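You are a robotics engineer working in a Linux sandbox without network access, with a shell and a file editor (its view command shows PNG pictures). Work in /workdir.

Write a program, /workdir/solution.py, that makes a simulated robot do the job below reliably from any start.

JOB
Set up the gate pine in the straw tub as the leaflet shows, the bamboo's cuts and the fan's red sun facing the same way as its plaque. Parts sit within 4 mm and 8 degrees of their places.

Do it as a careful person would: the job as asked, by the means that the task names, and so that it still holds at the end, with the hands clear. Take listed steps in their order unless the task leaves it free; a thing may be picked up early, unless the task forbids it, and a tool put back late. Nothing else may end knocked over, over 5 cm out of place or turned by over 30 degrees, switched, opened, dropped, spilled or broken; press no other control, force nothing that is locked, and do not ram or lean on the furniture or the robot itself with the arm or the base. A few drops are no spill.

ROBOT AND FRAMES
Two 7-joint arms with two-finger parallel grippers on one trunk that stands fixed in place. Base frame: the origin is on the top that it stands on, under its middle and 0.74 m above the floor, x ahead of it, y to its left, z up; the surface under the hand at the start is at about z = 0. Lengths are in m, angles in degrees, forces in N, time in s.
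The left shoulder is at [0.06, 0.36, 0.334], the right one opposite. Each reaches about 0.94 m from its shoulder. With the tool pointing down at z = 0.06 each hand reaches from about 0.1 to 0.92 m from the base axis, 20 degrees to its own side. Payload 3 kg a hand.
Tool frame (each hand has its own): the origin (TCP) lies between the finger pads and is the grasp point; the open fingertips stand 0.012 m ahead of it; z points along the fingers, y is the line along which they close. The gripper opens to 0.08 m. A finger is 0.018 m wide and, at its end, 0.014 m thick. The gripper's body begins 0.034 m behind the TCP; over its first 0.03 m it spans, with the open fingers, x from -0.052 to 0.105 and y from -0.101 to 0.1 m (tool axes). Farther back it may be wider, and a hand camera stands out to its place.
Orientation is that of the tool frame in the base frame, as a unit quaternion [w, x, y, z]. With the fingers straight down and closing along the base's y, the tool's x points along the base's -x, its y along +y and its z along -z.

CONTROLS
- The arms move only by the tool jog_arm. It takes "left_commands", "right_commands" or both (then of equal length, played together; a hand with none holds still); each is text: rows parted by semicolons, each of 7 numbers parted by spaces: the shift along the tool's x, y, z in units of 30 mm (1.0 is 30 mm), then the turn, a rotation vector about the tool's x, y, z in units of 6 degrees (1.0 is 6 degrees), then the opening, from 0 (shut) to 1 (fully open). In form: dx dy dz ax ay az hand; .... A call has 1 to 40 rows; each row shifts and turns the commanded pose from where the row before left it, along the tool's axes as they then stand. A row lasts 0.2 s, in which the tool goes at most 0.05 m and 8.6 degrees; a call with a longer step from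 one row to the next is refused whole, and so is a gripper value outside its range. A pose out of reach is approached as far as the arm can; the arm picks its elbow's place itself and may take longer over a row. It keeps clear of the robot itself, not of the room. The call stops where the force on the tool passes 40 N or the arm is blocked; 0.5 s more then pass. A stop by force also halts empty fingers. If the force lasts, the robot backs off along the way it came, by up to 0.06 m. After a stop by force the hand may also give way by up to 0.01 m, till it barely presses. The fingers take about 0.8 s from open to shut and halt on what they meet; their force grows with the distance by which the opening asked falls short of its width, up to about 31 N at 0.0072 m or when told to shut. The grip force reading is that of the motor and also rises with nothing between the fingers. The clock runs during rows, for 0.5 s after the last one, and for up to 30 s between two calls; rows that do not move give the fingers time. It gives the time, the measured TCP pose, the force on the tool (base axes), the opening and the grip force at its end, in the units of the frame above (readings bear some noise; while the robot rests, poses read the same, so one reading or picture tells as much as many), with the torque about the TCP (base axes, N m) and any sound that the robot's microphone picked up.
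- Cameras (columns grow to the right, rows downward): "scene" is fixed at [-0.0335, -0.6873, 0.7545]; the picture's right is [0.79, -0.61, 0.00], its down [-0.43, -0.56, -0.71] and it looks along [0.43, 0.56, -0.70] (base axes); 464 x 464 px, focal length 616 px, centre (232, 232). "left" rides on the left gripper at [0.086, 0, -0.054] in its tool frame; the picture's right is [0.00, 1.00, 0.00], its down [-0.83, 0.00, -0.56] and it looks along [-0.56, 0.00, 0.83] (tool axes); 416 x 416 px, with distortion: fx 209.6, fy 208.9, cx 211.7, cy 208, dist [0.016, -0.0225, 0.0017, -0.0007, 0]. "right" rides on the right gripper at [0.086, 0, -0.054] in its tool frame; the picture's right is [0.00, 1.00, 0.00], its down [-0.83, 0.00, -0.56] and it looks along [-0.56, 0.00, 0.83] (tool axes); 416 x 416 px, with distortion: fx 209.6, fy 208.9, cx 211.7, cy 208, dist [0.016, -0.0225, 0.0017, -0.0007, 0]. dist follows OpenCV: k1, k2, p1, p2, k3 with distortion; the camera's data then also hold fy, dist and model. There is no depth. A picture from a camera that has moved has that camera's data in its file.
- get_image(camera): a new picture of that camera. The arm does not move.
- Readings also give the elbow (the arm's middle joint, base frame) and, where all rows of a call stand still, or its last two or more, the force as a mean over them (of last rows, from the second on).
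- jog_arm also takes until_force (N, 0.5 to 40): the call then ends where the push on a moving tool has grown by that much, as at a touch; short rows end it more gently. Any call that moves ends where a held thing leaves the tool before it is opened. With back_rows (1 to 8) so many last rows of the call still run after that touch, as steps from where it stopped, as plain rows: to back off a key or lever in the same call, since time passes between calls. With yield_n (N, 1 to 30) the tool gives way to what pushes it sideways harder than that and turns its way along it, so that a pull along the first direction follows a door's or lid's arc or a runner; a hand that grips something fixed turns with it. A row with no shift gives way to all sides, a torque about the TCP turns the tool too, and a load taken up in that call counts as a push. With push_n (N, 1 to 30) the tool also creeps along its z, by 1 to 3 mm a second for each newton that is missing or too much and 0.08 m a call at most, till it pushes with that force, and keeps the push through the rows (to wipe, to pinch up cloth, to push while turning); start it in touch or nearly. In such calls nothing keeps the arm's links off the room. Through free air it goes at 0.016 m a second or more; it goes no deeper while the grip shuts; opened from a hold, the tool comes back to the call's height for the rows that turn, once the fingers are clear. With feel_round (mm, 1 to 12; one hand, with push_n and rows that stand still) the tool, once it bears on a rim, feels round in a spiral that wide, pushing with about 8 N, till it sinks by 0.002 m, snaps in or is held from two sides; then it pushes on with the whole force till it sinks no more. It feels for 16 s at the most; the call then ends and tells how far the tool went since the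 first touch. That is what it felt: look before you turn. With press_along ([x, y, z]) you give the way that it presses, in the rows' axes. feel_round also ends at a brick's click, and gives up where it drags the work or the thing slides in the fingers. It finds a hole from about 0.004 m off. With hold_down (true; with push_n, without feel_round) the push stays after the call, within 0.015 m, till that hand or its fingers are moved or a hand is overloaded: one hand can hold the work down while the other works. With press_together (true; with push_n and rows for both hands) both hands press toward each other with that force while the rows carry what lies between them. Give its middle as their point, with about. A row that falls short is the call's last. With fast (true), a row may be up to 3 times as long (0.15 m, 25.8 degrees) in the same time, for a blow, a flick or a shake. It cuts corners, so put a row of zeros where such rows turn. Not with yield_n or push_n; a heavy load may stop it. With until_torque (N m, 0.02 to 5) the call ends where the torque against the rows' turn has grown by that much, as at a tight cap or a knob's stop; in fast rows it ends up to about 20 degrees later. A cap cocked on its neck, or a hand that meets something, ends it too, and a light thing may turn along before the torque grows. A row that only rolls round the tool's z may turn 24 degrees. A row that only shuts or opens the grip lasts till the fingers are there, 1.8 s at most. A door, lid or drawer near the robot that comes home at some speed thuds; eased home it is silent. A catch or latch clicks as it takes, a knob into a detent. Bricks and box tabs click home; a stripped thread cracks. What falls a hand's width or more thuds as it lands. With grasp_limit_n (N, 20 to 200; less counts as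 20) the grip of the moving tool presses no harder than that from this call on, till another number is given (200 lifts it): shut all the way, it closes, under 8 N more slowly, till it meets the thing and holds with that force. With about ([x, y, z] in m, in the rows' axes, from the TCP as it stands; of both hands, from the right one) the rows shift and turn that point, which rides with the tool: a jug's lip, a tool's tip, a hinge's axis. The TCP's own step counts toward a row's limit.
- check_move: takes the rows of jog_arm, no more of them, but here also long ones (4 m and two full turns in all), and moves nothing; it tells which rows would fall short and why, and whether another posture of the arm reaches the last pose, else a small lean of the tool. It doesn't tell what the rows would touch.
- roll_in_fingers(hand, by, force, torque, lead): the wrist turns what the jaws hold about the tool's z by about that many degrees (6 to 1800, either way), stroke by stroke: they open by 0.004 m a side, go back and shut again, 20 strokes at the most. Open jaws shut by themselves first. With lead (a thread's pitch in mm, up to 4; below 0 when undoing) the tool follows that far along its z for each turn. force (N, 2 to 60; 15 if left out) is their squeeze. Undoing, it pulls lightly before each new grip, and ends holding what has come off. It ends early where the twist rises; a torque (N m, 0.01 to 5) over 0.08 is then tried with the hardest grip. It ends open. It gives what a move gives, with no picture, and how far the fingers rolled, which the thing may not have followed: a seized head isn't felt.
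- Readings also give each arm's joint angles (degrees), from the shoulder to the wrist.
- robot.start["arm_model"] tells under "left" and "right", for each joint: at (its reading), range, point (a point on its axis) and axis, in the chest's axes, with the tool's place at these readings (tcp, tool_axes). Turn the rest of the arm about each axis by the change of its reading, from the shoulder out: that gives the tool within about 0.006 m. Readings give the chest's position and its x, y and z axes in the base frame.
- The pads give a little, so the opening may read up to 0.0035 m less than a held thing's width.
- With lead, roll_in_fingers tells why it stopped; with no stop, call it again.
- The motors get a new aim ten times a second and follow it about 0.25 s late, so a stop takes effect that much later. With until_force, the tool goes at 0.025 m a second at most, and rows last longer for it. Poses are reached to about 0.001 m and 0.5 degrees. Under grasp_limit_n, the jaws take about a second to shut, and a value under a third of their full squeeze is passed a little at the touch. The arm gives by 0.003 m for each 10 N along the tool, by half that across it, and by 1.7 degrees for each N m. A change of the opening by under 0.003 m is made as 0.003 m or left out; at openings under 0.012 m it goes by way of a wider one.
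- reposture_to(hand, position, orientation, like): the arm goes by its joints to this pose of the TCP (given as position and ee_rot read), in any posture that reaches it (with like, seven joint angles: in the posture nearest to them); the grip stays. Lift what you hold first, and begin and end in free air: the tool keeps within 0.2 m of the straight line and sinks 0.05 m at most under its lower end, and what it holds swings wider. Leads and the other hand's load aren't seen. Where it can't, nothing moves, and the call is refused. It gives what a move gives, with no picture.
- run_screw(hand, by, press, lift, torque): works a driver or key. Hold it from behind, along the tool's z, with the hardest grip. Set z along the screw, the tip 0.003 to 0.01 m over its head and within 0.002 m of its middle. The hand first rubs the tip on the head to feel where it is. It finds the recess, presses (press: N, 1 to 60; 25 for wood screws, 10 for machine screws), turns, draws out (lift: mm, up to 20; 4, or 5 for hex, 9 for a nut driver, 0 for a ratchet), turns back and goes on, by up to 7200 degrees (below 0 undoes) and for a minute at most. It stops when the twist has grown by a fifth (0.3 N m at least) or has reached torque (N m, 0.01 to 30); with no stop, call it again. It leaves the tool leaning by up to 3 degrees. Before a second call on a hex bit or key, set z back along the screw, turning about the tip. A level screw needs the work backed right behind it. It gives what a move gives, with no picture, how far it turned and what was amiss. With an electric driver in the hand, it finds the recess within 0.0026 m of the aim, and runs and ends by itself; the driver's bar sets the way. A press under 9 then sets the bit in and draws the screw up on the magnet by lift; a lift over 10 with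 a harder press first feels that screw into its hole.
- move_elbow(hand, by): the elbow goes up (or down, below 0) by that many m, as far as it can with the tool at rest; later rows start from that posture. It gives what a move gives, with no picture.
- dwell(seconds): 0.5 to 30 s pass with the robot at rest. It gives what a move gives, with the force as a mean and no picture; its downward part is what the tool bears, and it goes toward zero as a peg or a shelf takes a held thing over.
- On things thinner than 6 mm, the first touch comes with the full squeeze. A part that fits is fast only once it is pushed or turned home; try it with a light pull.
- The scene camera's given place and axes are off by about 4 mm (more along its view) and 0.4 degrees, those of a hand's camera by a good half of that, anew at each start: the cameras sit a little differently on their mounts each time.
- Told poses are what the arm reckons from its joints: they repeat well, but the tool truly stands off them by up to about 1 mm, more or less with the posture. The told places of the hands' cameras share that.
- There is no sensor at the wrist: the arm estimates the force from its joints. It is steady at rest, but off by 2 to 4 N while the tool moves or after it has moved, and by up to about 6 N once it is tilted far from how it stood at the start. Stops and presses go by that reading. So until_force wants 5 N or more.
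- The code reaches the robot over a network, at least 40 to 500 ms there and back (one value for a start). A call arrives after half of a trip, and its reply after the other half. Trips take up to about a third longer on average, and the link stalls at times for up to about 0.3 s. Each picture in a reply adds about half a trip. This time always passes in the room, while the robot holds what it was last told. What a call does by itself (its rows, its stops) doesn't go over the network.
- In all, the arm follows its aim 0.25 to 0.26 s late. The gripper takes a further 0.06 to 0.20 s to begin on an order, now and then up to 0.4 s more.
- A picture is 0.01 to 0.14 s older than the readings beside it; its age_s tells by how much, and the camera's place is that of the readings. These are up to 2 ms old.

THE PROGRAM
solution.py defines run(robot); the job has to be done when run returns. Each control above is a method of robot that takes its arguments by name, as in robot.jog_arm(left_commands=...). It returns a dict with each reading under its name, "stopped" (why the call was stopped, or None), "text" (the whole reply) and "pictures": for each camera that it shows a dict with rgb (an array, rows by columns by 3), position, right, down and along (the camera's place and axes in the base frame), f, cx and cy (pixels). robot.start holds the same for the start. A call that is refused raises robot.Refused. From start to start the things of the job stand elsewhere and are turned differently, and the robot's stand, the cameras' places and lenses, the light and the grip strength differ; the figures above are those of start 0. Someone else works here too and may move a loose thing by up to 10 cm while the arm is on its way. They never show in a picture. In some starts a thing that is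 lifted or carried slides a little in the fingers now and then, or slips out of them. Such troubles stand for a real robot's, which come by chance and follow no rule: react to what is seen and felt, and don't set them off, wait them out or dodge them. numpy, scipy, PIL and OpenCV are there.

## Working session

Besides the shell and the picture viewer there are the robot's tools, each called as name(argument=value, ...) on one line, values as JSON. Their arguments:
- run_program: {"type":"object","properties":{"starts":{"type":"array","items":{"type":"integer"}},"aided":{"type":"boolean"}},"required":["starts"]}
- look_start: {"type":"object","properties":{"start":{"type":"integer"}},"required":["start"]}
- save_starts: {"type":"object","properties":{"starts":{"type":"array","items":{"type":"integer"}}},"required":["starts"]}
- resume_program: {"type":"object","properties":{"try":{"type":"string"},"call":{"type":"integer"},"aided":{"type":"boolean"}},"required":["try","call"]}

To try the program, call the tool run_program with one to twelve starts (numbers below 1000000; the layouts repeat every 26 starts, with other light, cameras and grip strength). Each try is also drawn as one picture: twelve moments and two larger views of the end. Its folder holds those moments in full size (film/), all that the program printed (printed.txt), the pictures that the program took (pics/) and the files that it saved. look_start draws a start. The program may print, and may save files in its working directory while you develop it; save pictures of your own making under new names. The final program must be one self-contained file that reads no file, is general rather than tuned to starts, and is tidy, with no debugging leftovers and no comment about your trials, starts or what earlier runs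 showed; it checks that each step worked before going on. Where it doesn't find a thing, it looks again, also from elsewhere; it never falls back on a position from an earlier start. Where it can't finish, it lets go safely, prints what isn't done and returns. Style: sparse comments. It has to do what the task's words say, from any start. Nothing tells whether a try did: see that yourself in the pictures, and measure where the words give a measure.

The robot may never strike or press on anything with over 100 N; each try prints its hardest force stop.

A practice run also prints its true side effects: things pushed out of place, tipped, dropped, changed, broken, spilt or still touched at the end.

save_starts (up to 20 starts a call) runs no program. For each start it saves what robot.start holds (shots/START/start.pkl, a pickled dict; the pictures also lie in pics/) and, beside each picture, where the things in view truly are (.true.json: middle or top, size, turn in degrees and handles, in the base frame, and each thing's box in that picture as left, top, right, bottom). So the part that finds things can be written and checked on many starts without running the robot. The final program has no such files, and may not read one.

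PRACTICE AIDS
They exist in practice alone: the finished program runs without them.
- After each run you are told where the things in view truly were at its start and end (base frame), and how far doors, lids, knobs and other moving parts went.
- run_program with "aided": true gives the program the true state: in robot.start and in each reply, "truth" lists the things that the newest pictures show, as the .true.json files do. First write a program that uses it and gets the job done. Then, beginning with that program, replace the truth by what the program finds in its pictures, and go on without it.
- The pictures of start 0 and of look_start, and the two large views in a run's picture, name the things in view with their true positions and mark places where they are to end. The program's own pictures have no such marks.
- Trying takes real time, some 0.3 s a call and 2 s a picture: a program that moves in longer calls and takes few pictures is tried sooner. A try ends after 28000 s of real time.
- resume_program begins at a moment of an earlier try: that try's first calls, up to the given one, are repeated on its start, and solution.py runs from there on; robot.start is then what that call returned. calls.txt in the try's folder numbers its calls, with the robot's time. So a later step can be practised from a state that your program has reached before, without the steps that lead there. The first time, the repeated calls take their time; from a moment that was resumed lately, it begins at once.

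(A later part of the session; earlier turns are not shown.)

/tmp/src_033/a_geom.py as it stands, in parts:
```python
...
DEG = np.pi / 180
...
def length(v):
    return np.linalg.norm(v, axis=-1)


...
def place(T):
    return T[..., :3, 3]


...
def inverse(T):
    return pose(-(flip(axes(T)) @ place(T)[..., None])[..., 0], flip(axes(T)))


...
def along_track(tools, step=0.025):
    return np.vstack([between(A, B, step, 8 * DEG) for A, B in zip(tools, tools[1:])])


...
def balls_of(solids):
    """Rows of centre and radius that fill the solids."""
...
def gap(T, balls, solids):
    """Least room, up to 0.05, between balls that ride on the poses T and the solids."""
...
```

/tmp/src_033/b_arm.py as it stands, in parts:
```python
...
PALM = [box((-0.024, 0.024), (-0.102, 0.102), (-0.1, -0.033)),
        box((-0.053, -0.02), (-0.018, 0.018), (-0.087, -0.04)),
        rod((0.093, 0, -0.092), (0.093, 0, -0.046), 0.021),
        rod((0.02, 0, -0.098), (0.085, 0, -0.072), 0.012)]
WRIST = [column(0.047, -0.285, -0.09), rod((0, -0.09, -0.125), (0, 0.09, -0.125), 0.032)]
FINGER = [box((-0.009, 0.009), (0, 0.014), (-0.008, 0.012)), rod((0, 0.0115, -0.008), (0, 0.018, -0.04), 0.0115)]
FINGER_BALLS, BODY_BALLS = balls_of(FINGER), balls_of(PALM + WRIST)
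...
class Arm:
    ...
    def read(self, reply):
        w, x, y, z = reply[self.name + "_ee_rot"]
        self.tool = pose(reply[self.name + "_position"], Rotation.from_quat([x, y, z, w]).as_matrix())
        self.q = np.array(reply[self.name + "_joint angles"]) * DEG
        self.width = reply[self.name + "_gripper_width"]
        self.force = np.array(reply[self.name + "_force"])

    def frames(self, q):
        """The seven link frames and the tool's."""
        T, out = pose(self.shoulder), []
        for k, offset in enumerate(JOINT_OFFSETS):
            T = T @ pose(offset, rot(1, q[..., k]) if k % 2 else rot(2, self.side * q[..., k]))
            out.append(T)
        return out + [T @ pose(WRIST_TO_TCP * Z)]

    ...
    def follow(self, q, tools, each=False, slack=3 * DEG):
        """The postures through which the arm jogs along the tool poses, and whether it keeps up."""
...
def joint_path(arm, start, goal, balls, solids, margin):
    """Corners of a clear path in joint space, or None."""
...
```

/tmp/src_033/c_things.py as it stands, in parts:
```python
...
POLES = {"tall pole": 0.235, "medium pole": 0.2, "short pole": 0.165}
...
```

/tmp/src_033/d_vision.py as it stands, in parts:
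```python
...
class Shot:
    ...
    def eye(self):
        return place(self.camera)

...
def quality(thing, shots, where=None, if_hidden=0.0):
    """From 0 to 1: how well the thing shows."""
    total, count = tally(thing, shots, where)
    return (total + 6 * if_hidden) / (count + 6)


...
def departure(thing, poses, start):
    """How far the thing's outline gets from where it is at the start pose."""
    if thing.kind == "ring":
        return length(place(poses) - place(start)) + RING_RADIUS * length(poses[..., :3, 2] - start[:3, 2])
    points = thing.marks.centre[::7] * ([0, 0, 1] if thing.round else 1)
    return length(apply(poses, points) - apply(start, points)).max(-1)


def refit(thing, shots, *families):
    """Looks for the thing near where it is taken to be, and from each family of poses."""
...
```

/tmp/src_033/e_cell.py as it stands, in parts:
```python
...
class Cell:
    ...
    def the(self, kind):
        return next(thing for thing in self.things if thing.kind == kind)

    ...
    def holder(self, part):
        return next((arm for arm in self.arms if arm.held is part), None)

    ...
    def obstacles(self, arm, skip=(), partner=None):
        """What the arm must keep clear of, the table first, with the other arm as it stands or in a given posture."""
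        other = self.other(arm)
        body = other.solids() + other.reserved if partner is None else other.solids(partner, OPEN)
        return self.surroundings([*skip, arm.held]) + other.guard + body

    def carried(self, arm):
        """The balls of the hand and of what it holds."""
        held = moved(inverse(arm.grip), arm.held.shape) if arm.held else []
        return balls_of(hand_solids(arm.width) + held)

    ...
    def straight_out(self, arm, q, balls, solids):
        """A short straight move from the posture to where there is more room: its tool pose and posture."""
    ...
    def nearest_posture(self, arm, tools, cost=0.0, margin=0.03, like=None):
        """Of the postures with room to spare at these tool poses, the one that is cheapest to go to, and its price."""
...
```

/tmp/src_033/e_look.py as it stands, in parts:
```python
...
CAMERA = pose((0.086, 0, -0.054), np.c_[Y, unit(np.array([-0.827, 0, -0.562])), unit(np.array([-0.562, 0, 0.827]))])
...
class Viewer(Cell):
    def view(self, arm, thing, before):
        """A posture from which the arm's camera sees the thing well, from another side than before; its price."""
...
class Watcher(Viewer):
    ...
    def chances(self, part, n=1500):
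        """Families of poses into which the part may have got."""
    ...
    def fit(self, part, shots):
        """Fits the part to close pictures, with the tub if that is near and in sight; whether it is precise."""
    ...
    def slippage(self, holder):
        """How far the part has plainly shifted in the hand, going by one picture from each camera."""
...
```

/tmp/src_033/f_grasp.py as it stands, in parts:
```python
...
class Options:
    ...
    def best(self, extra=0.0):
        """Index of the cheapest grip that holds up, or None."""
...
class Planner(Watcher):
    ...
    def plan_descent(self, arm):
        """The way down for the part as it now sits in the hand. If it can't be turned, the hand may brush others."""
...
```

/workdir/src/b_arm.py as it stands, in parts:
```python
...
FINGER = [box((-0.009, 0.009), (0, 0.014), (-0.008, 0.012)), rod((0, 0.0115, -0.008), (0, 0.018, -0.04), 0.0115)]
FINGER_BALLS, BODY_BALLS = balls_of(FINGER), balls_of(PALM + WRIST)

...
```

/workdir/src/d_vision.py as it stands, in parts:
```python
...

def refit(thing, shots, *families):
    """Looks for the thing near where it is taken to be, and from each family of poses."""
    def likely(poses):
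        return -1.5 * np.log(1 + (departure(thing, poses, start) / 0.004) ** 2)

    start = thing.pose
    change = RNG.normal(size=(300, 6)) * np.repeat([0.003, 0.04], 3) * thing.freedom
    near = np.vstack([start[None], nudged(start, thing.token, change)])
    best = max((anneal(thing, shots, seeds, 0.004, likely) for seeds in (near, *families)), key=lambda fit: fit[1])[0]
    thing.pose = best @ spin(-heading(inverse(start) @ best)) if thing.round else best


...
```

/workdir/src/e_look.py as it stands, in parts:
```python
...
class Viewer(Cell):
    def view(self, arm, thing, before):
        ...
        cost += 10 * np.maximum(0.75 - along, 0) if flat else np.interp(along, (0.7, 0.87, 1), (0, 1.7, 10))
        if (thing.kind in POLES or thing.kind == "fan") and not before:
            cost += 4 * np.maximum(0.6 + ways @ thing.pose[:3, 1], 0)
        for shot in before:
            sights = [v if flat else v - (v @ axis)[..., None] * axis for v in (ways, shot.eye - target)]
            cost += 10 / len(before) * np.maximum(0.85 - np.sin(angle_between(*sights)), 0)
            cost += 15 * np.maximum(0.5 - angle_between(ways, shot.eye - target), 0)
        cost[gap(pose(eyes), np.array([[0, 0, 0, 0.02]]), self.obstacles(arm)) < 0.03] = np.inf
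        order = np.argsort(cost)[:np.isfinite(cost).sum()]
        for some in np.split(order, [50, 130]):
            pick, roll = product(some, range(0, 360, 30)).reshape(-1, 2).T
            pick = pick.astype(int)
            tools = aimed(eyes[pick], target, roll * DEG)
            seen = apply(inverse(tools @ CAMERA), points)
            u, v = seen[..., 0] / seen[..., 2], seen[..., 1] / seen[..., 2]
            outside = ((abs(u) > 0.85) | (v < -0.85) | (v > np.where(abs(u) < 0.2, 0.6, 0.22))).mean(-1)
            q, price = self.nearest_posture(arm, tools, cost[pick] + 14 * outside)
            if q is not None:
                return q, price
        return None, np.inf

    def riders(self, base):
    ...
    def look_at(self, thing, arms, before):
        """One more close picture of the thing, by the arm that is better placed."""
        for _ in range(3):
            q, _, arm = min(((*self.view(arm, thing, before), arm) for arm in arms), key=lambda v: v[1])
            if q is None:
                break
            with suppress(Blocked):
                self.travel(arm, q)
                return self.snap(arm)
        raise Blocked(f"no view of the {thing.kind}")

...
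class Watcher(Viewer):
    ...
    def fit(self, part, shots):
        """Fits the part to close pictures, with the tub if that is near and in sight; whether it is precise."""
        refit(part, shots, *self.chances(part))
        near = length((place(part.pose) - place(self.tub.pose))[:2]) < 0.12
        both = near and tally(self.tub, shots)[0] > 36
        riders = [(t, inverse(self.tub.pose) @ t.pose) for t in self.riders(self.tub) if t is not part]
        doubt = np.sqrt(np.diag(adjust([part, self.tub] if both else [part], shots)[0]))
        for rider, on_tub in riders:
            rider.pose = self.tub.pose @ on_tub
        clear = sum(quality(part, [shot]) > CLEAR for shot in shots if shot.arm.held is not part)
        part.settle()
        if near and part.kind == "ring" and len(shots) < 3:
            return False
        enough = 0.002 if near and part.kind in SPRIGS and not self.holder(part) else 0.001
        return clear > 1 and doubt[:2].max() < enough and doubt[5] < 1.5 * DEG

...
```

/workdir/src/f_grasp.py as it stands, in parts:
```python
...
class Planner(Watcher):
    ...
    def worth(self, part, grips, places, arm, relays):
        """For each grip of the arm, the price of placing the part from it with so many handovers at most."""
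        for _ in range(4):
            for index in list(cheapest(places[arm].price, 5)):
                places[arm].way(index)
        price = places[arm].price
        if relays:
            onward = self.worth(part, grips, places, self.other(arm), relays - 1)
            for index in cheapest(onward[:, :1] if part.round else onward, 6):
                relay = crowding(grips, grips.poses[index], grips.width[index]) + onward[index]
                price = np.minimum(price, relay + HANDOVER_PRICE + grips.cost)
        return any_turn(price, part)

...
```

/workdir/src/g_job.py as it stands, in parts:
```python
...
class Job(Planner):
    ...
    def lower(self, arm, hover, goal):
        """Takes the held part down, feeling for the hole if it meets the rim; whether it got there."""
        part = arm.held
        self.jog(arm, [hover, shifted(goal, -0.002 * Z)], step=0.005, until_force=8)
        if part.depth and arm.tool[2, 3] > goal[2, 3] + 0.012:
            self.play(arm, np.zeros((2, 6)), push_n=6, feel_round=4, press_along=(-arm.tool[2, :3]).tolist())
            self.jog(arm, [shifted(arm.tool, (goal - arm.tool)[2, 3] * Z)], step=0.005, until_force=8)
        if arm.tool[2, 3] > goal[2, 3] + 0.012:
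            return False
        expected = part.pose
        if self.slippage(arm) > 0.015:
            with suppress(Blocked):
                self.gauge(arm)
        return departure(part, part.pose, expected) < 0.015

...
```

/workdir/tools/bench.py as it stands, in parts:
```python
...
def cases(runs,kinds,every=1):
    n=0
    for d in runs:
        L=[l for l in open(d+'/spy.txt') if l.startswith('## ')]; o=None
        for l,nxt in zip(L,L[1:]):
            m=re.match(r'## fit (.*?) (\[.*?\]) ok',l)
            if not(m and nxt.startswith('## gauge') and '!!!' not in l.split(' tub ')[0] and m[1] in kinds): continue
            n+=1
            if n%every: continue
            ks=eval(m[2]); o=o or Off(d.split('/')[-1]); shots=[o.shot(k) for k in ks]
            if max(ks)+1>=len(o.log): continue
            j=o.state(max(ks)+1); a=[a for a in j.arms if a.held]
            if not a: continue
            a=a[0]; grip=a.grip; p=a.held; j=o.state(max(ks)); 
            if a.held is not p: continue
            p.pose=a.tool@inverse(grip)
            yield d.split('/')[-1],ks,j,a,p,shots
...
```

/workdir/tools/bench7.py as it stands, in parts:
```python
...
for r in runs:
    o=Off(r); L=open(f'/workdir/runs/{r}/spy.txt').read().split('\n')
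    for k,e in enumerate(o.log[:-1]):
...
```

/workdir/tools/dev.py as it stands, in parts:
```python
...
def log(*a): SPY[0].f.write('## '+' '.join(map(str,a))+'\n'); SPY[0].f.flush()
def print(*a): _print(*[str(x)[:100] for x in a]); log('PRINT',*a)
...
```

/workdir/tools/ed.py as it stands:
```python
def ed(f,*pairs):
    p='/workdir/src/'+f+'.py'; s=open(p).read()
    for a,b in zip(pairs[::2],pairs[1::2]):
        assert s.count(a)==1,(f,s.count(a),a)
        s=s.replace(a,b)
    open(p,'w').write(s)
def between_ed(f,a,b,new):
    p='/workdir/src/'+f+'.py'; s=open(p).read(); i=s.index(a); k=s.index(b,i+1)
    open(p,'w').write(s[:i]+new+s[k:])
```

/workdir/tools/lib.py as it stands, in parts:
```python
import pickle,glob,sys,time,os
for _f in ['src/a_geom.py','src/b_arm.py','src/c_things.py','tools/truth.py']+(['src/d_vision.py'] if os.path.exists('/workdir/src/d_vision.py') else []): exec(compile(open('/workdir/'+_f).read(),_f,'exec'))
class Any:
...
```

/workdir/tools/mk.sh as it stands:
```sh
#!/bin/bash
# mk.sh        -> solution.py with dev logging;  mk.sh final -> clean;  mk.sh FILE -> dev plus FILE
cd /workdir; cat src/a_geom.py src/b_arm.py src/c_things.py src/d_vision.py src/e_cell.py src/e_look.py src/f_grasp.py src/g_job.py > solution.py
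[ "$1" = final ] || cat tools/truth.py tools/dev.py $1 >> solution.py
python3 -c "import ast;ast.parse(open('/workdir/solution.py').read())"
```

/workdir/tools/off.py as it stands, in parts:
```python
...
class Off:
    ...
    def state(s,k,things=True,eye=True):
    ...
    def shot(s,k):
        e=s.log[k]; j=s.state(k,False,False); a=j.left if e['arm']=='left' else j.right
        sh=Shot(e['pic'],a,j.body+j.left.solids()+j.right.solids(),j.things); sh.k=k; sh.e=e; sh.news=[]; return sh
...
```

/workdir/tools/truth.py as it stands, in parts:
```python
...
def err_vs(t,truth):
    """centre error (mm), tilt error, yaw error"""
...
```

```bash
cd /workdir && for d in runs/02[7-9]* runs/03*; do grep "^##" $d/spy.txt | awk -v d=${d##runs/} '/=====/{p=$3} /^## (insert|hand_over)/{m=$2} /^## slippage/&&$3>8{print d,p,m,$0; n=2; next} n>0&&/gauge|PRINT|misfit/{print "      ",$0; n=0}' | cut -c1-130; done; for d in runs/02[7-9]* runs/03*; do grep -c "^## slippage" $d/spy.txt; done | paste -sd+ | bc
```

```text
027_start157 short hand_over ## slippage 8.6 e[-0.5, -3.9, 2.0] t-0.9 y-13.3
       ## gauge 10.1
027_start159 ring insert ## slippage 8.4 e[4.2, 1.9, 0.7] t-1.4 y0.0
       ## misfit ring 1.16 [-2.6  3.8  0.2] -0.3
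027_start162 medium insert ## slippage 13.0 e[-3.0, -4.0, -4.0] t4.7 y-7.8 !!!
       ## misfit medium pole 0.20 [2.3 0.3 0.7] -0.2
027_start165 pine insert ## slippage 14.4 e[5.2, 0.5, -1.0] t6.6 y0.0 !!!
       ## misfit pine 0.32 [-0.6  2.1  7. ] 0.7
027_start166 pine insert ## slippage 15.6 e[4.0, 2.5, -10.1] t3.5 y0.0 !!!
       ## gauge 14.5
027_start166 fan insert ## slippage 11.4 e[2.3, 3.9, 1.1] t5.3 y2.3 !!!
       ## misfit fan 0.98 [ 1.  -0.6 -0.2] 7.8
027_start186 medium insert ## slippage 34.1 e[10.5, -10.4, -1.3] t9.4 y-10.7 !!!
       ## gauge 34.2
028_start164 short insert ## slippage 8.8 e[0.1, -1.5, 1.6] t3.0 y8.6 !!!
       ## misfit short pole 0.09 [-0.3  0.6  0.8] 0.7
028_start171 fan insert ## slippage 15.9 e[-2.6, 3.2, -0.8] t8.4 y2.4 !!!
       ## gauge 15.6
028_start174 medium insert ## slippage 10.7 e[4.0, -4.8, -0.2] t0.2 y-19.1 !!!
       ## misfit medium pole 0.22 [-0.9  0.1  0.4] 1.8
028_start176 short hand_over ## slippage 9.7 e[0.0, -1.8, 2.5] t0.5 y-7.3
       ## gauge 9.0
028_start176 short hand_over ## slippage 8.6 e[0.2, -1.2, 3.6] t1.2 y1.6
       ## gauge 8.3
028_start176 short hand_over ## slippage 11.1 e[1.6, -2.6, 0.3] t-1.4 y4.2 !!!
       ## gauge 10.2
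028_start176 short hand_over ## slippage 9.9 e[1.6, -2.3, 1.7] t-0.4 y3.0
       ## gauge 9.5
028_start176 short hand_over ## slippage 11.5 e[2.3, -2.2, -1.5] t-1.6 y4.8 !!!
       ## gauge 12.1
028_start176 short hand_over ## slippage 11.7 e[2.3, -2.1, -1.1] t-1.8 y-5.8 !!!
       ## gauge 9.9
028_start176 short hand_over ## slippage 9.8 e[1.6, -2.4, 0.1] t-1.8 y1.3
       ## gauge 9.7
028_start176 short hand_over ## slippage 10.6 e[1.6, -1.8, -0.5] t-0.9 y2.3
       ## gauge 10.1
028_start176 short hand_over ## slippage 10.9 e[1.4, -2.6, 0.6] t-1.4 y3.1
       ## gauge 10.0
028_start176 short hand_over ## slippage 12.6 e[2.0, -2.2, -1.0] t-2.2 y5.5 !!!
       ## gauge 11.4
028_start176 short hand_over ## slippage 9.9 e[1.7, -2.2, 0.8] t-1.1 y3.3
       ## gauge 11.4
028_start176 short hand_over ## slippage 10.7 e[1.5, -1.9, 1.1] t-0.7 y-6.6 !!!
       ## gauge 5.8
028_start176 short hand_over ## slippage 8.7 e[2.8, -2.7, -0.3] t-2.1 y5.8
       ## gauge 12.4
028_start176 short hand_over ## slippage 9.6 e[1.5, -2.2, 0.6] t-1.6 y2.4
       ## gauge 8.9
028_start177 tall insert ## slippage 14.4 e[-6.4, 5.1, 6.9] t-175.7 y-166.6 !!!
       ## PRINT the tall pole has moved
028_start178 short insert ## slippage 66.9 e[0.2, 28.3, -12.0] t23.7 y-21.9 !!!
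       ## gauge 66.9
029_start180 medium insert ## slippage 8.6 e[-0.0, 0.0, 3.2] t3.0 y-13.5 !!!
       ## misfit medium pole 0.19 [1.9 0.8 1. ] 0.6
029_start194 medium insert ## slippage 30.7 e[-16.7, 1.0, 2.0] t7.3 y-1.3 !!!
       ## gauge 31.8
029_start198 fan hand_over ## slippage 13.7 e[3.3, 7.3, -0.3] t2.4 y3.4 !!!
       ## gauge 14.9
029_start198 fan hand_over ## slippage 13.5 e[3.4, 7.0, -1.0] t2.3 y3.4 !!!
       ## gauge 14.4
029_start198 fan hand_over ## slippage 14.9 e[2.4, 7.0, -2.1] t1.3 y4.3 !!!
       ## gauge 16.5
029_start198 fan hand_over ## slippage 15.1 e[2.9, 6.9, -0.3] t2.5 y4.2 !!!
       ## gauge 16.1
029_start198 fan hand_over ## slippage 16.1 e[5.2, 6.0, 1.4] t3.6 y6.4 !!!
       ## gauge 16.7
029_start198 fan hand_over ## slippage 15.2 e[5.3, 5.1, 2.4] t3.9 y6.3 !!!
       ## gauge 16.7
029_start198 fan hand_over ## slippage 12.4 e[4.1, 4.8, 1.6] t3.3 y5.2 !!!
       ## gauge 14.0
029_start198 fan hand_over ## slippage 13.6 e[4.8, 5.0, 2.1] t3.3 y5.3 !!!
       ## gauge 14.5
029_start198 fan hand_over ## slippage 13.3 e[3.4, 4.4, 2.1] t3.8 y6.4 !!!
       ## gauge 16.1
029_start198 fan hand_over ## slippage 12.4 e[3.1, 5.9, -0.1] t2.3 y4.5 !!!
       ## gauge 13.3
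029_start198 fan hand_over ## slippage 11.8 e[5.0, 5.4, -1.3] t3.7 y3.4 !!!
       ## gauge 12.1
029_start198 fan hand_over ## slippage 13.1 e[4.7, 6.2, -1.3] t3.7 y4.0 !!!
       ## gauge 14.7
029_start198 fan hand_over ## slippage 13.2 e[3.9, 6.8, -0.9] t2.1 y3.6 !!!
       ## gauge 14.7
029_start198 fan hand_over ## slippage 12.5 e[4.3, 5.3, -0.4] t3.2 y3.7 !!!
       ## gauge 12.9
029_start198 fan hand_over ## slippage 13.6 e[4.3, 5.8, -0.8] t3.6 y4.5 !!!
       ## gauge 14.6
029_start198 fan hand_over ## slippage 13.0 e[4.2, 6.2, -0.2] t2.6 y3.6 !!!
       ## gauge 13.7
029_start198 fan hand_over ## slippage 13.0 e[4.4, 6.1, -0.7] t3.6 y4.2 !!!
       ## PRINT Not done: fan, cabbage, berry
029_start212 medium insert ## slippage 13.4 e[2.1, -4.5, -2.7] t4.4 y-2.5 !!!
       ## misfit medium pole 0.13 [ 1.6 -0.3  0.7] 0.3
030_start217 medium insert ## slippage 12.5 e[-7.7, -1.4, -4.7] t3.3 y-2.2 !!!
       ## misfit medium pole 0.12 [1.  0.8 0.8] 0.9
032_start238 medium insert ## slippage 31.0 e[11.2, -8.1, 0.1] t8.2 y-6.0 !!!
       ## gauge 29.7
032_start252 medium insert ## slippage 13.5 e[-6.3, 4.3, 2.3] t4.3 y-6.5 !!!
       ## misfit medium pole 0.16 [-0.3  0.9  0.2] 1.3
033_start278 tall insert ## slippage 43.0 e[-0.9, 0.4, 44.8] t0.5 y9.1 !!!
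       ## gauge 34.3
033_start285 pine hand_over ## slippage 14.1 e[0.7, -3.7, -0.0] t-2.9 y0.0
       ## gauge 4.1grep: runs/031_start215/spy.txt: No such file or directory
bash: bc: command not found
grep: runs/031_start215/spy.txt: No such file or directory
```

```bash
cd /workdir && cat > /tmp/e.py <<'E'
exec(open('/workdir/tools/off.py').read())
o=Off('033_start278')
for ks in ((35,36),(38,39,37),(38,39,40,37),(38,39,40,41,37)):
  for rep in range(2):
    S=[o.shot(k) for k in ks]; j=o.state(35); p=j.the('tall pole'); was=p.pose
    ok=j.fit(p,S); print(ks,ok,(1000*departure(p,p.pose,was)).round(1),round(quality(p,S),2),round(quality(p,S,was),2),err_vs(p,o.log[35]['truth']), 'palm',gap(inverse(j.left.tool)@p.pose,balls_of(p.shape),PALM).round(4))
E
python3 /tmp/e.py
```

```text
(35, 36) False 27.2 0.76 0.62 (array([ 0.61318663,  0.48003221, 28.32930216]), np.float64(0.6857171936860335), np.float64(-17.02148850294604)) palm -0.0271
(35, 36) False 27.6 0.78 0.62 (array([ 0.36741514,  0.31308554, 28.9642598 ]), np.float64(0.49363364230751283), np.float64(-14.994996482218848)) palm -0.0272
(38, 39, 37) False 26.9 0.81 0.74 (array([-0.11272866, -0.14934252, 27.4254567 ]), np.float64(0.45208218717225196), np.float64(-32.73325181120363)) palm -0.0246
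(38, 39, 37) False 26.6 0.82 0.74 (array([-0.05212964, -0.13497414, 27.37381659]), np.float64(0.38910400721969773), np.float64(-29.148681585881626)) palm -0.0246
(38, 39, 40, 37) False 35.9 0.82 0.66 (array([1.88464287e-01, 2.24174503e-05, 2.45767674e+01]), np.float64(0.5226786790050185), np.float64(164.5676103882803)) palm -0.0225
(38, 39, 40, 37) False 35.7 0.82 0.66 (array([2.07123397e-01, 1.22026037e-02, 2.41837408e+01]), np.float64(0.508646419227775), np.float64(164.07802796148817)) palm -0.0222
(38, 39, 40, 41, 37) False 40.6 0.75 0.64 (array([ 0.38773206,  0.21443468, 30.99001774]), np.float64(0.3553693217816307), np.float64(-167.12764886420118)) palm -0.0278
(38, 39, 40, 41, 37) False 37.6 0.72 0.64 (array([ 0.43361537,  0.15839634, 32.78581245]), np.float64(0.2650460519476289), np.float64(-95.56890390483676)) palm -0.0267
```

```bash
cd /workdir && python3 - <<'E'
exec(open('/workdir/tools/ed.py').read())
ed('d_vision','''def refit(thing, shots, *families):
    """Looks for the thing near where it is taken to be, and from each family of poses."""
    def likely(poses):
        return -1.5 * np.log(1 + (departure(thing, poses, start) / 0.004) ** 2)
''','''def refit(thing, shots, families=(), holder=None):
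    """Looks for the thing near where it is taken to be and from each family of poses, clear of its holder's palm."""
    def likely(poses):
        sunk = -gap(inverse(poses) @ holder.tool, PALM_BALLS, thing.shape) if holder else 0
        return -1.5 * np.log(1 + (departure(thing, poses, start) / 0.004) ** 2) - 3000 * np.maximum(sunk - 0.003, 0)
''')
ed('b_arm','FINGER_BALLS, BODY_BALLS = balls_of(FINGER), balls_of(PALM + WRIST)','FINGER_BALLS, PALM_BALLS, BODY_BALLS = map(balls_of, (FINGER, PALM, PALM + WRIST))')
ed('e_look','''        refit(part, shots, *self.chances(part))
        near =''','''        refit(part, shots, self.chances(part), self.holder(part))
        near =''','''        refit(part, shots, *self.chances(part))
        if quality''','''        refit(part, shots, self.chances(part), holder)
        if quality''')
E
time python3 /tmp/e.py; ls tools; head -30 tools/bench6.py
```

```text
(35, 36) False 2.0 0.6 0.62 (array([-1.10823427, -0.56147813,  2.13836895]), np.float64(0.5760841110573446), np.float64(1.7303537814209031)) palm -0.0109
(35, 36) False 3.0 0.6 0.62 (array([-1.37200466, -0.73655116,  2.23720505]), np.float64(0.9276454104502531), np.float64(0.968852257284005)) palm -0.0104
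(38, 39, 37) False 3.8 0.72 0.74 (array([-0.29955847, -0.278263  , -1.50564409]), np.float64(0.2201756503993063), np.float64(5.662285196119267)) palm -0.0089
(38, 39, 37) False 3.7 0.72 0.74 (array([-0.31739606, -0.29043259, -1.42474271]), np.float64(0.1397841219350542), np.float64(5.295046196477142)) palm -0.0091
(38, 39, 40, 37) False 3.4 0.64 0.67 (array([ 0.01212391, -0.18762957, -1.19257146]), np.float64(0.06199975556556296), np.float64(4.95179098952196)) palm -0.0096
(38, 39, 40, 37) False 3.4 0.65 0.67 (array([ 0.01593446, -0.17836358, -1.18284315]), np.float64(0.061008245427613364), np.float64(4.516239198342227)) palm -0.0096
(38, 39, 40, 41, 37) False 28.4 0.81 0.64 (array([  0.4379994 ,  -0.0237414 , -10.42172335]), np.float64(0.6356732792535792), np.float64(123.07872304016465)) palm -0.0026
(38, 39, 40, 41, 37) False 19.1 0.6 0.64 (array([  0.67058171,   0.14129259, -10.59652545]), np.float64(0.4074584192617987), np.float64(59.347740321992376)) palm -0.0024
base.py
bench.py
bench2.py
bench3.py
bench4.py
bench5.py
bench6.py
bench7.py
bench8.py
cam.py
collect.py
dbg1.py
dev.py
ed.py
exp1.py
exp2.py
exp3.py
fake.py
fakerun.py
fits.py
g.sh
gather.py
lib.py
mk.sh
mos.py
off.py
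only_survey.py
spy.py
st.sh
stub.py
study.py
study2.py
sum.py
top.py
truth.py
two.sh
exec(open('/workdir/tools/off.py').read())
runs=[r.split('/')[-2] for r in sorted(glob.glob('/workdir/runs/03[0]*/data.pkl'))][int(sys.argv[1])::2]
for r in runs:
    o=Off(r)
    for k,e in enumerate(o.log):
        if not e['tag'].endswith('gauge') or not any(e['arm'] in x[3] for x in e['things']): continue
        j=o.state(k); h=j.left if e['arm']=='left' else j.right; p=h.held
        tr=o.log[k+1]['truth']; e0=err_vs(p,tr); t0=time.time()
        if e0 is None: continue
        shots=[o.shot(k)]; j=o.state(k); was=p.pose
        un=anneal(p,shots,was[None],0.002,lambda poses:-(departure(p,poses,was)/0.0012)**2)[0]
        refit(p,shots,*j.chances(p)); e1=err_vs(p,tr); qu,qf=quality(p,shots,un),quality(p,shots)
        take=qf>=max(qu+0.12,CLEAR)
        print(r[4:],k,'%-11s'%p.kind,'TAKE' if take else 'keep','unm %.2f free %.2f n%d (d%.1f)'%(qu,qf,tally(p,shots)[1],departure(p,p.pose,was)*1000),'err was %.1f t%.1f y%.1f -> %.1f t%.1f y%.1f'%(length(e0[0]),e0[1],e0[2],length(e1[0]),e1[1],e1[2]),'%.1fs'%(time.time()-t0),flush=True)
real	0m31.327s
user	0m32.738s
sys	0m0.785s
```

```bash
cd /workdir && python3 - <<'E'
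exec(open('/workdir/tools/ed.py').read())
ed('g_job','''        if self.slippage(arm) > 0.015:
''','''        if part.kind not in POLES and self.slippage(arm) > 0.015:  # a pole is held too firmly to give way
''')
E
cat > tools/bench9.py <<'E'
# gauge fits with and without the palm prior
exec(open('/workdir/tools/off.py').read())
import re,time
runs=[r.split('/')[-2] for r in sorted(glob.glob('/workdir/runs/033*/data.pkl'))][int(sys.argv[1])::2]
PB=PALM_BALLS
for r in runs:
    o=Off(r); seen=set()
    for l in open(f'/workdir/runs/{r}/spy.txt'):
        m=re.match(r'## fit (.*?) (\[.*?\])',l)
        if not m: continue
        ks=eval(m.group(2))
        if not o.log[ks[0]]['tag'].endswith('gauge') or ks[0] in seen: continue
        seen.add(ks[0]); out=[]; S=[o.shot(k) for k in ks]
        for PALM_BALLS in (PB+[0,0,-1,0],PB):
            for s in S: s.drift=np.eye(4)
            RNG=np.random.default_rng(1); j=o.state(ks[-1]); p=next(a.held for a in j.arms if a.held); h=j.holder(p)
            tr=o.log[ks[-2]]['truth']; ok=j.fit(p,S); e=err_vs(p,tr)
            out.append((length(e[0]),abs(e[1]),abs(e[2])) if e else (0,0,0))
        print(r[4:],ks[0],p.kind.replace(' ','_'),*np.round(np.ravel(out),1),round(1000*float(gap(inverse(p.pose)@h.tool,PB,p.shape)),1),flush=True)
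E
(python3 tools/bench9.py 0 > /tmp/b9_0.txt &  python3 tools/bench9.py 1 > /tmp/b9_1.txt; wait) 2>&1 | tail -5; python3 - <<'E'
import numpy as np
L=[l.split() for f in '01' for l in open('/tmp/b9_%s.txt'%f)]
A=np.array([l[3:] for l in L],float); print(len(A),A.mean(0).round(2),A[:,6].min())
for l,a in zip(L,A):
    if abs(a[:3]-a[3:6]).max()>1.5 or a[6]<0: print(*l)
E
```

```text
160 [ 2.11  0.5   0.4   1.95  0.5   0.26 18.18] -3.1
start278 38 tall_pole 27.4 0.5 28.4 1.6 0.2 5.7 3.9
start278 73 tall_pole 1.1 0.6 0.3 1.1 0.6 0.3 -3.1
start278 77 tall_pole 1.0 0.1 0.2 1.0 0.1 0.3 -1.8
```

```bash
cd /workdir && awk '/===== fan/{f=1} f{print; n++} n>48{exit}' runs/033_start306/spy.txt | tail -32 | cut -c1-190; cat > /tmp/e.py <<'E'
exec(open('/workdir/tools/off.py').read())
import time
o=Off('033_start306')
for k in [k for k in range(113,141) if o.log[k]['tag'].endswith('insert/gauge') and o.log[k]['arm']=='left']:
    j=o.state(k); p=j.left.held; L,R=j.arms; R.failed=[]
    w=j.plan_descent(L)
    L.reserved=[s for q in L.follow(L.q,along_track(w.track))[0][1::3] for s in L.solids(q)] if w else []
    print(k,(L.q/DEG).round(),bool(w))
    for n in range(6):
        t=time.time(); q,price=j.view(R,p,[])
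        if q is None: print('  none'); break
        balls,solids=j.carried(R),j.obstacles(R); end=j.straight_out(R,q,balls,solids)[1]
        path=joint_path(R,R.q,end,balls,solids,.014)
        print('  ',round(price,1),(q/DEG).round(),place(R.frames(q)[7]@CAMERA).round(2),bool(path),round(time.time()-t,1))
        if path: break
        R.failed.append(q)
E
python3 /tmp/e.py
```

```text
524 reposture_to {'hand': 'left', 'like': [17, 57, 70, 97, -57, 70, -11]} t=1219.8 p=[0.2684, -0.2665, 0.1872] q=[19, 54, 68, 97, -54, 68, -12] w=0.0184 F=[0.5, 0.7, -0.2]  
525 jog_arm {'left_commands': '-0.0983 -0.2722 0.1586 0.0265 -0.0203 -0.0186 0.2375'} t=1220.7 p=[0.2599, -0.2653, 0.1818] q=[19, 54, 68, 99, -54, 67, -11] w=0.0184 F=[-0.6, 0.9, -0.6]  
526 get_image {'camera': 'left'} shot 115
527 jog_arm {'left_commands': '16 rows', 'until_force': 12} t=1225.0 p=[0.26, -0.2656, 0.1173] q=[22, 59, 62, 99, -59, 62, -9] w=0.0184 F=[0.3, 0.2, 0.3]  
528 jog_arm {'left_commands': '2 rows'} t=1226.5 p=[0.2599, -0.2658, 0.1176] q=[22, 59, 62, 98, -59, 63, -10] w=0.0044 F=[-0.7, 0.3, 0.7]  
529 jog_arm {'left_commands': '8 rows'} t=1228.7 p=[0.2599, -0.2655, 0.1765] q=[19, 54, 67, 98, -55, 67, -11] w=0.0044 F=[-0.4, 1.2, 0.8]  
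530 get_image {'camera': 'right'} shot 116
## plan_place left price 7.1 at [-0.0, -0.0, 112.0] lean 0 w6 
## plan_handover ('right price 0.0 at [3.0, 0.0, 70.0] lean 120 w10', np.float64(13.3)) cpu 9
## insert
531 jog_arm {'left_commands': '4 rows'} t=1239.4 p=[0.3055, -0.2656, 0.1996] q=[18, 54, 67, 94, -53, 69, -16] w=0.0044 F=[-0.1, 0.7, -0.3]  
532 reposture_to {'hand': 'left', 'like': [-1, 60, 92, 121, -58, 79, -1]} t=1241.4 p=[0.1728, -0.1545, 0.2303] q=[-1, 61, 92, 121, -59, 80, -1] w=0.0044 F=[-0.3, -0.5, 0.0]  
533 reposture_to {'hand': 'left', 'like': [-7, 70, 106, 136, -64, 86, 15]} t=1242.7 p=[0.0997, -0.0868, 0.2679] q=[-8, 66, 106, 136, -62, 84, 14] w=0.0044 F=[0.1, -0.1, 1.1]  
534 jog_arm {'left_commands': '6 rows'} t=1244.5 p=[0.0992, -0.007, 0.227] q=[-22, 71, 108, 152, -66, 81, 16] w=0.0044 F=[-0.1, -0.2, 0.1]  
535 get_image {'camera': 'left'} shot 117
## PRINT no view of the fan
536 get_image {'camera': 'right'} shot 118
## plan_place left price 10.0 at [-0.0, -0.0, 112.0] lean 0 w6 
## plan_handover ('right price 0.0 at [3.0, 0.0, 70.0] lean 120 w10', np.float64(13.3)) cpu 8
## plan_place left price 6.7 at [-0.0, -0.0, 112.0] lean 0 w6 
## plan_handover ('right price 0.0 at [3.0, 0.0, 70.0] lean 120 w10', np.float64(10.7)) cpu 9
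## SNUG left 6.7
## insert
537 jog_arm {'left_commands': '6 rows'} t=1294.1 p=[0.1005, -0.0874, 0.2666] q=[-9, 66, 106, 137, -62, 83, 14] w=0.0044 F=[-0.6, 1.4, 1.1]  
538 reposture_to {'hand': 'left', 'like': [-29, 35, 112, 145, -39, 57, -4]} t=1295.9 p=[0.1149, -0.0605, 0.2447] q=[-29, 36, 112, 146, -40, 57, -3] w=0.0044 F=[-0.4, -0.1, 1.1]  
539 jog_arm {'left_commands': '5 rows'} t=1297.5 p=[0.1153, 0.0016, 0.2137] q=[-39, 42, 116, 157, -46, 56, -1] w=0.0044 F=[-0.7, -0.7, 0.2]  
540 get_image {'camera': 'left'} shot 119
## PRINT no view of the fan
541 get_image {'camera': 'right'} shot 120
## plan_place left price 12.4 at [-0.0, -0.0, 112.0] lean 0 w6 
## plan_handover ('right price 0.0 at [3.0, 0.0, 70.0] lean 120 w10', np.float64(13.3)) cpu 8
## plan_place left price 9.9 at [-0.0, -0.0, 112.0] lean 0 w6 
117 [-22.  71. 108. 152. -66.  81.  16.] True
   10.5 [  47.  -57.  116.  161.  150.  -26. -143.] [ 0.05 -0.18  0.25] False 9.1
   16.5 [  47.  -57.  116.  161.  150.  -26. -143.] [ 0.05 -0.18  0.25] False 9.3
   22.5 [  47.  -57.  116.  161.  150.  -26. -143.] [ 0.05 -0.18  0.25] False 9.3
   28.5 [  47.  -57.  116.  161.  150.  -26. -143.] [ 0.05 -0.18  0.25] False 9.3
   34.5 [  47.  -57.  116.  161.  150.  -26. -143.] [ 0.05 -0.18  0.25] False 9.0
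   40.5 [  47.  -57.  116.  161.  150.  -26. -143.] [ 0.05 -0.18  0.25] False 8.8
119 [-39.  42. 116. 157. -46.  56.  -1.] True
   9.1 [  45.  -62.  119.  161.  152.  -21. -143.] [ 0.07 -0.17  0.24] False 10.3
   14.5 [  43.  -58.  123.  163.  141.  -23. -129.] [ 0.07 -0.17  0.24] False 10.1
   20.3 [  45.  -62.  119.  161.  152.  -21. -143.] [ 0.07 -0.17  0.24] False 10.0
   25.7 [  43.  -58.  123.  163.  141.  -23. -129.] [ 0.07 -0.17  0.24] False 10.5
   31.5 [  45.  -62.  119.  161.  152.  -21. -143.] [ 0.07 -0.17  0.24] False 9.9
   36.9 [  43.  -58.  123.  163.  141.  -23. -129.] [ 0.07 -0.17  0.24] False 10.2
121 [ 93. -21. -13. 160.  -7.  41. -30.] True
   9.2 [  45.  -62.  119.  161.  153.  -21. -143.] [ 0.07 -0.17  0.24] False 10.2
   14.6 [  43.  -58.  123.  163.  141.  -23. -129.] [ 0.07 -0.17  0.24] False 10.4
   20.3 [  45.  -62.  119.  161.  153.  -21. -143.] [ 0.07 -0.17  0.24] False 9.4
   25.7 [  43.  -58.  123.  163.  141.  -23. -129.] [ 0.07 -0.17  0.24] False 10.8
   31.5 [  45.  -62.  119.  161.  153.  -21. -143.] [ 0.07 -0.17  0.24] False 9.9
   36.9 [  43.  -58.  123.  163.  141.  -23. -129.] [ 0.07 -0.17  0.24] False 10.3
139 [ -22.   73.  108.  153.  -67.   82. -164.] True
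   12.5 [ -11.  -64.  110.   98.    1.  106. -129.] [-0.02  0.2   0.28] False 7.9
   12.8 [ 25.  12.  -5. 145.  52. 101. -17.] [ 0.26 -0.17  0.28] True 0.3
```

```bash
cd /workdir && python3 - <<'E'
exec(open('/workdir/tools/ed.py').read())
ed('e_look','''        order = np.argsort(cost)[:np.isfinite(cost).sum()]
        for some in np.split(order, [50, 130]):
''','''        order, best = np.argsort(cost)[:np.isfinite(cost).sum()], (None, np.inf)
        for some in np.split(order, [50, 130]):
            if best[1] <= cost[some].min(initial=np.inf) + 8:
                break
''','''            q, price = self.nearest_posture(arm, tools, cost[pick] + 14 * outside)
            if q is not None:
                return q, price
        return None, np.inf
''','''            best = min(best, self.nearest_posture(arm, tools, cost[pick] + 14 * outside), key=lambda v: v[1])
        return best
''','''        for _ in range(3):
            q, _, arm = min(''','''        for _ in range(4):
            q, _, arm = min(''')
E
python3 /tmp/e.py
```

```text
117 [-22.  71. 108. 152. -66.  81.  16.] True
   10.5 [  47.  -57.  116.  161.  150.  -26. -143.] [ 0.05 -0.18  0.25] False 9.4
   16.5 [  47.  -57.  116.  161.  150.  -26. -143.] [ 0.05 -0.18  0.25] False 9.4
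   12.5 [ -8.  -8.  29. 156.  54.  94. -45.] [ 0.22 -0.21  0.28] True 0.3
119 [-39.  42. 116. 157. -46.  56.  -1.] True
   9.1 [  45.  -62.  119.  161.  152.  -21. -143.] [ 0.07 -0.17  0.24] False 10.2
   14.5 [  43.  -58.  123.  163.  141.  -23. -129.] [ 0.07 -0.17  0.24] False 10.5
   12.7 [ 16.  79.  79.  77. -18. 126.  95.] [0.21 0.17 0.33] True 0.5
121 [ 93. -21. -13. 160.  -7.  41. -30.] True
   9.2 [  45.  -62.  119.  161.  153.  -21. -143.] [ 0.07 -0.17  0.24] False 10.1
   14.6 [  43.  -58.  123.  163.  141.  -23. -129.] [ 0.07 -0.17  0.24] False 10.3
   12.2 [ -7.  -2.  28. 153.  54.  91. -45.] [ 0.23 -0.2   0.27] True 0.3
139 [ -22.   73.  108.  153.  -67.   82. -164.] True
   12.5 [ -11.  -64.  110.   98.    1.  106. -129.] [-0.02  0.2   0.28] False 8.0
   12.8 [ 25.  12.  -5. 145.  52. 101. -17.] [ 0.26 -0.17  0.28] True 0.3
```

```bash
cd /workdir && tools/mk.sh final && awk 'length>120' solution.py; wc solution.py; python3 - <<'E'
import ast,re,collections
s=open('/workdir/solution.py').read(); t=ast.parse(s)
words=collections.Counter(re.findall(r'[A-Za-z_]\w*',s))
names=[n.name for n in ast.walk(t) if isinstance(n,(ast.FunctionDef,ast.ClassDef))]+[n.id for n in ast.walk(t) if isinstance(n,ast.Name) and isinstance(n.ctx,ast.Store)]
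print('once:',sorted({n for n in names if words[n]<2}))
print(re.findall(r'.*(?:truth|open\(|pickle|debug|trial|TODO).*',s))
E
sed -n 1,30p solution.py; grep -n "#" solution.py | grep -v -- "-------" | cut -c1-140; cp -r src /tmp/src_034
```

```text
  2289  13897 113213 solution.py
once: ['run']
[]
"""Sets up the gate pine: poles, rope ring, pine sprigs, then fan, cabbage and berries."""
import itertools
from collections import namedtuple
from contextlib import contextmanager, suppress

import cv2
import numpy as np
from scipy.spatial.transform import Rotation

RNG = np.random.default_rng(1)
DEG = np.pi / 180
X, Y, Z = np.eye(3)


class Trouble(Exception):
    """A step did not work out."""


class Blocked(Trouble):
    """An arm has no way to where it should go."""


class Bump(Trouble):
    """An arm met something where there should have been room."""


# ---------------------------------------------------------------- geometry

def unit(v):
    return v / (np.linalg.norm(v, axis=-1, keepdims=True) + 1e-12)
137:# The form is box, rod (along its z), pill (a rod with rounded ends) or bamboo (a rod with its top cut aslant).
272:        self.guard = self.base + moved(foot, [column(0.098, 0, 0.14)])  # the robot keeps the hands out of this
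488:# Stem length, whole length, radius of the head.
491:# In the tub's frame, with the plaque towards -y.
561:# Ranges of hue, saturation and brightness, and how well plain black passes for the colour.
574:# Bits of outline. Each lies off its centre by the radii, square to its tangent and to the line of sight,
575:# and counts only where that direction has a share of more than "least" along "face",
576:# and the line of sight one of less than "steep" along the thing's z.
684:        if kind == "pine":  # the needles' tips hardly show
1009:        if thing.kind == "leaflet":  # it faces the robot, and its white is too like the table's grey to lead to it
1252:# Views over the left half of the table: the camera's place, what it looks at, its roll.
1554:                if shots and fresh:  # a second such change points to a wrong pose rather than to a move
1615:# Tool poses in the part's frame, by style and by turn about the part's axis.
1777:    leeway = 1.0  # scales the straight ways in and out
1778:    graze = 0.0  # by how much the hand may come closer to things than otherwise
1779:    passes = 0  # handovers of the part in work
1813:        if part.kind == "fan":  # its blade must not come down on the fingers
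2117:        self.alarm = not self.alarm and self.slippage(giver) > 0.004  # after an alarm, the gauging counts
2134:        if part.kind not in POLES and self.slippage(arm) > 0.015:  # a pole is held too firmly to give way
```

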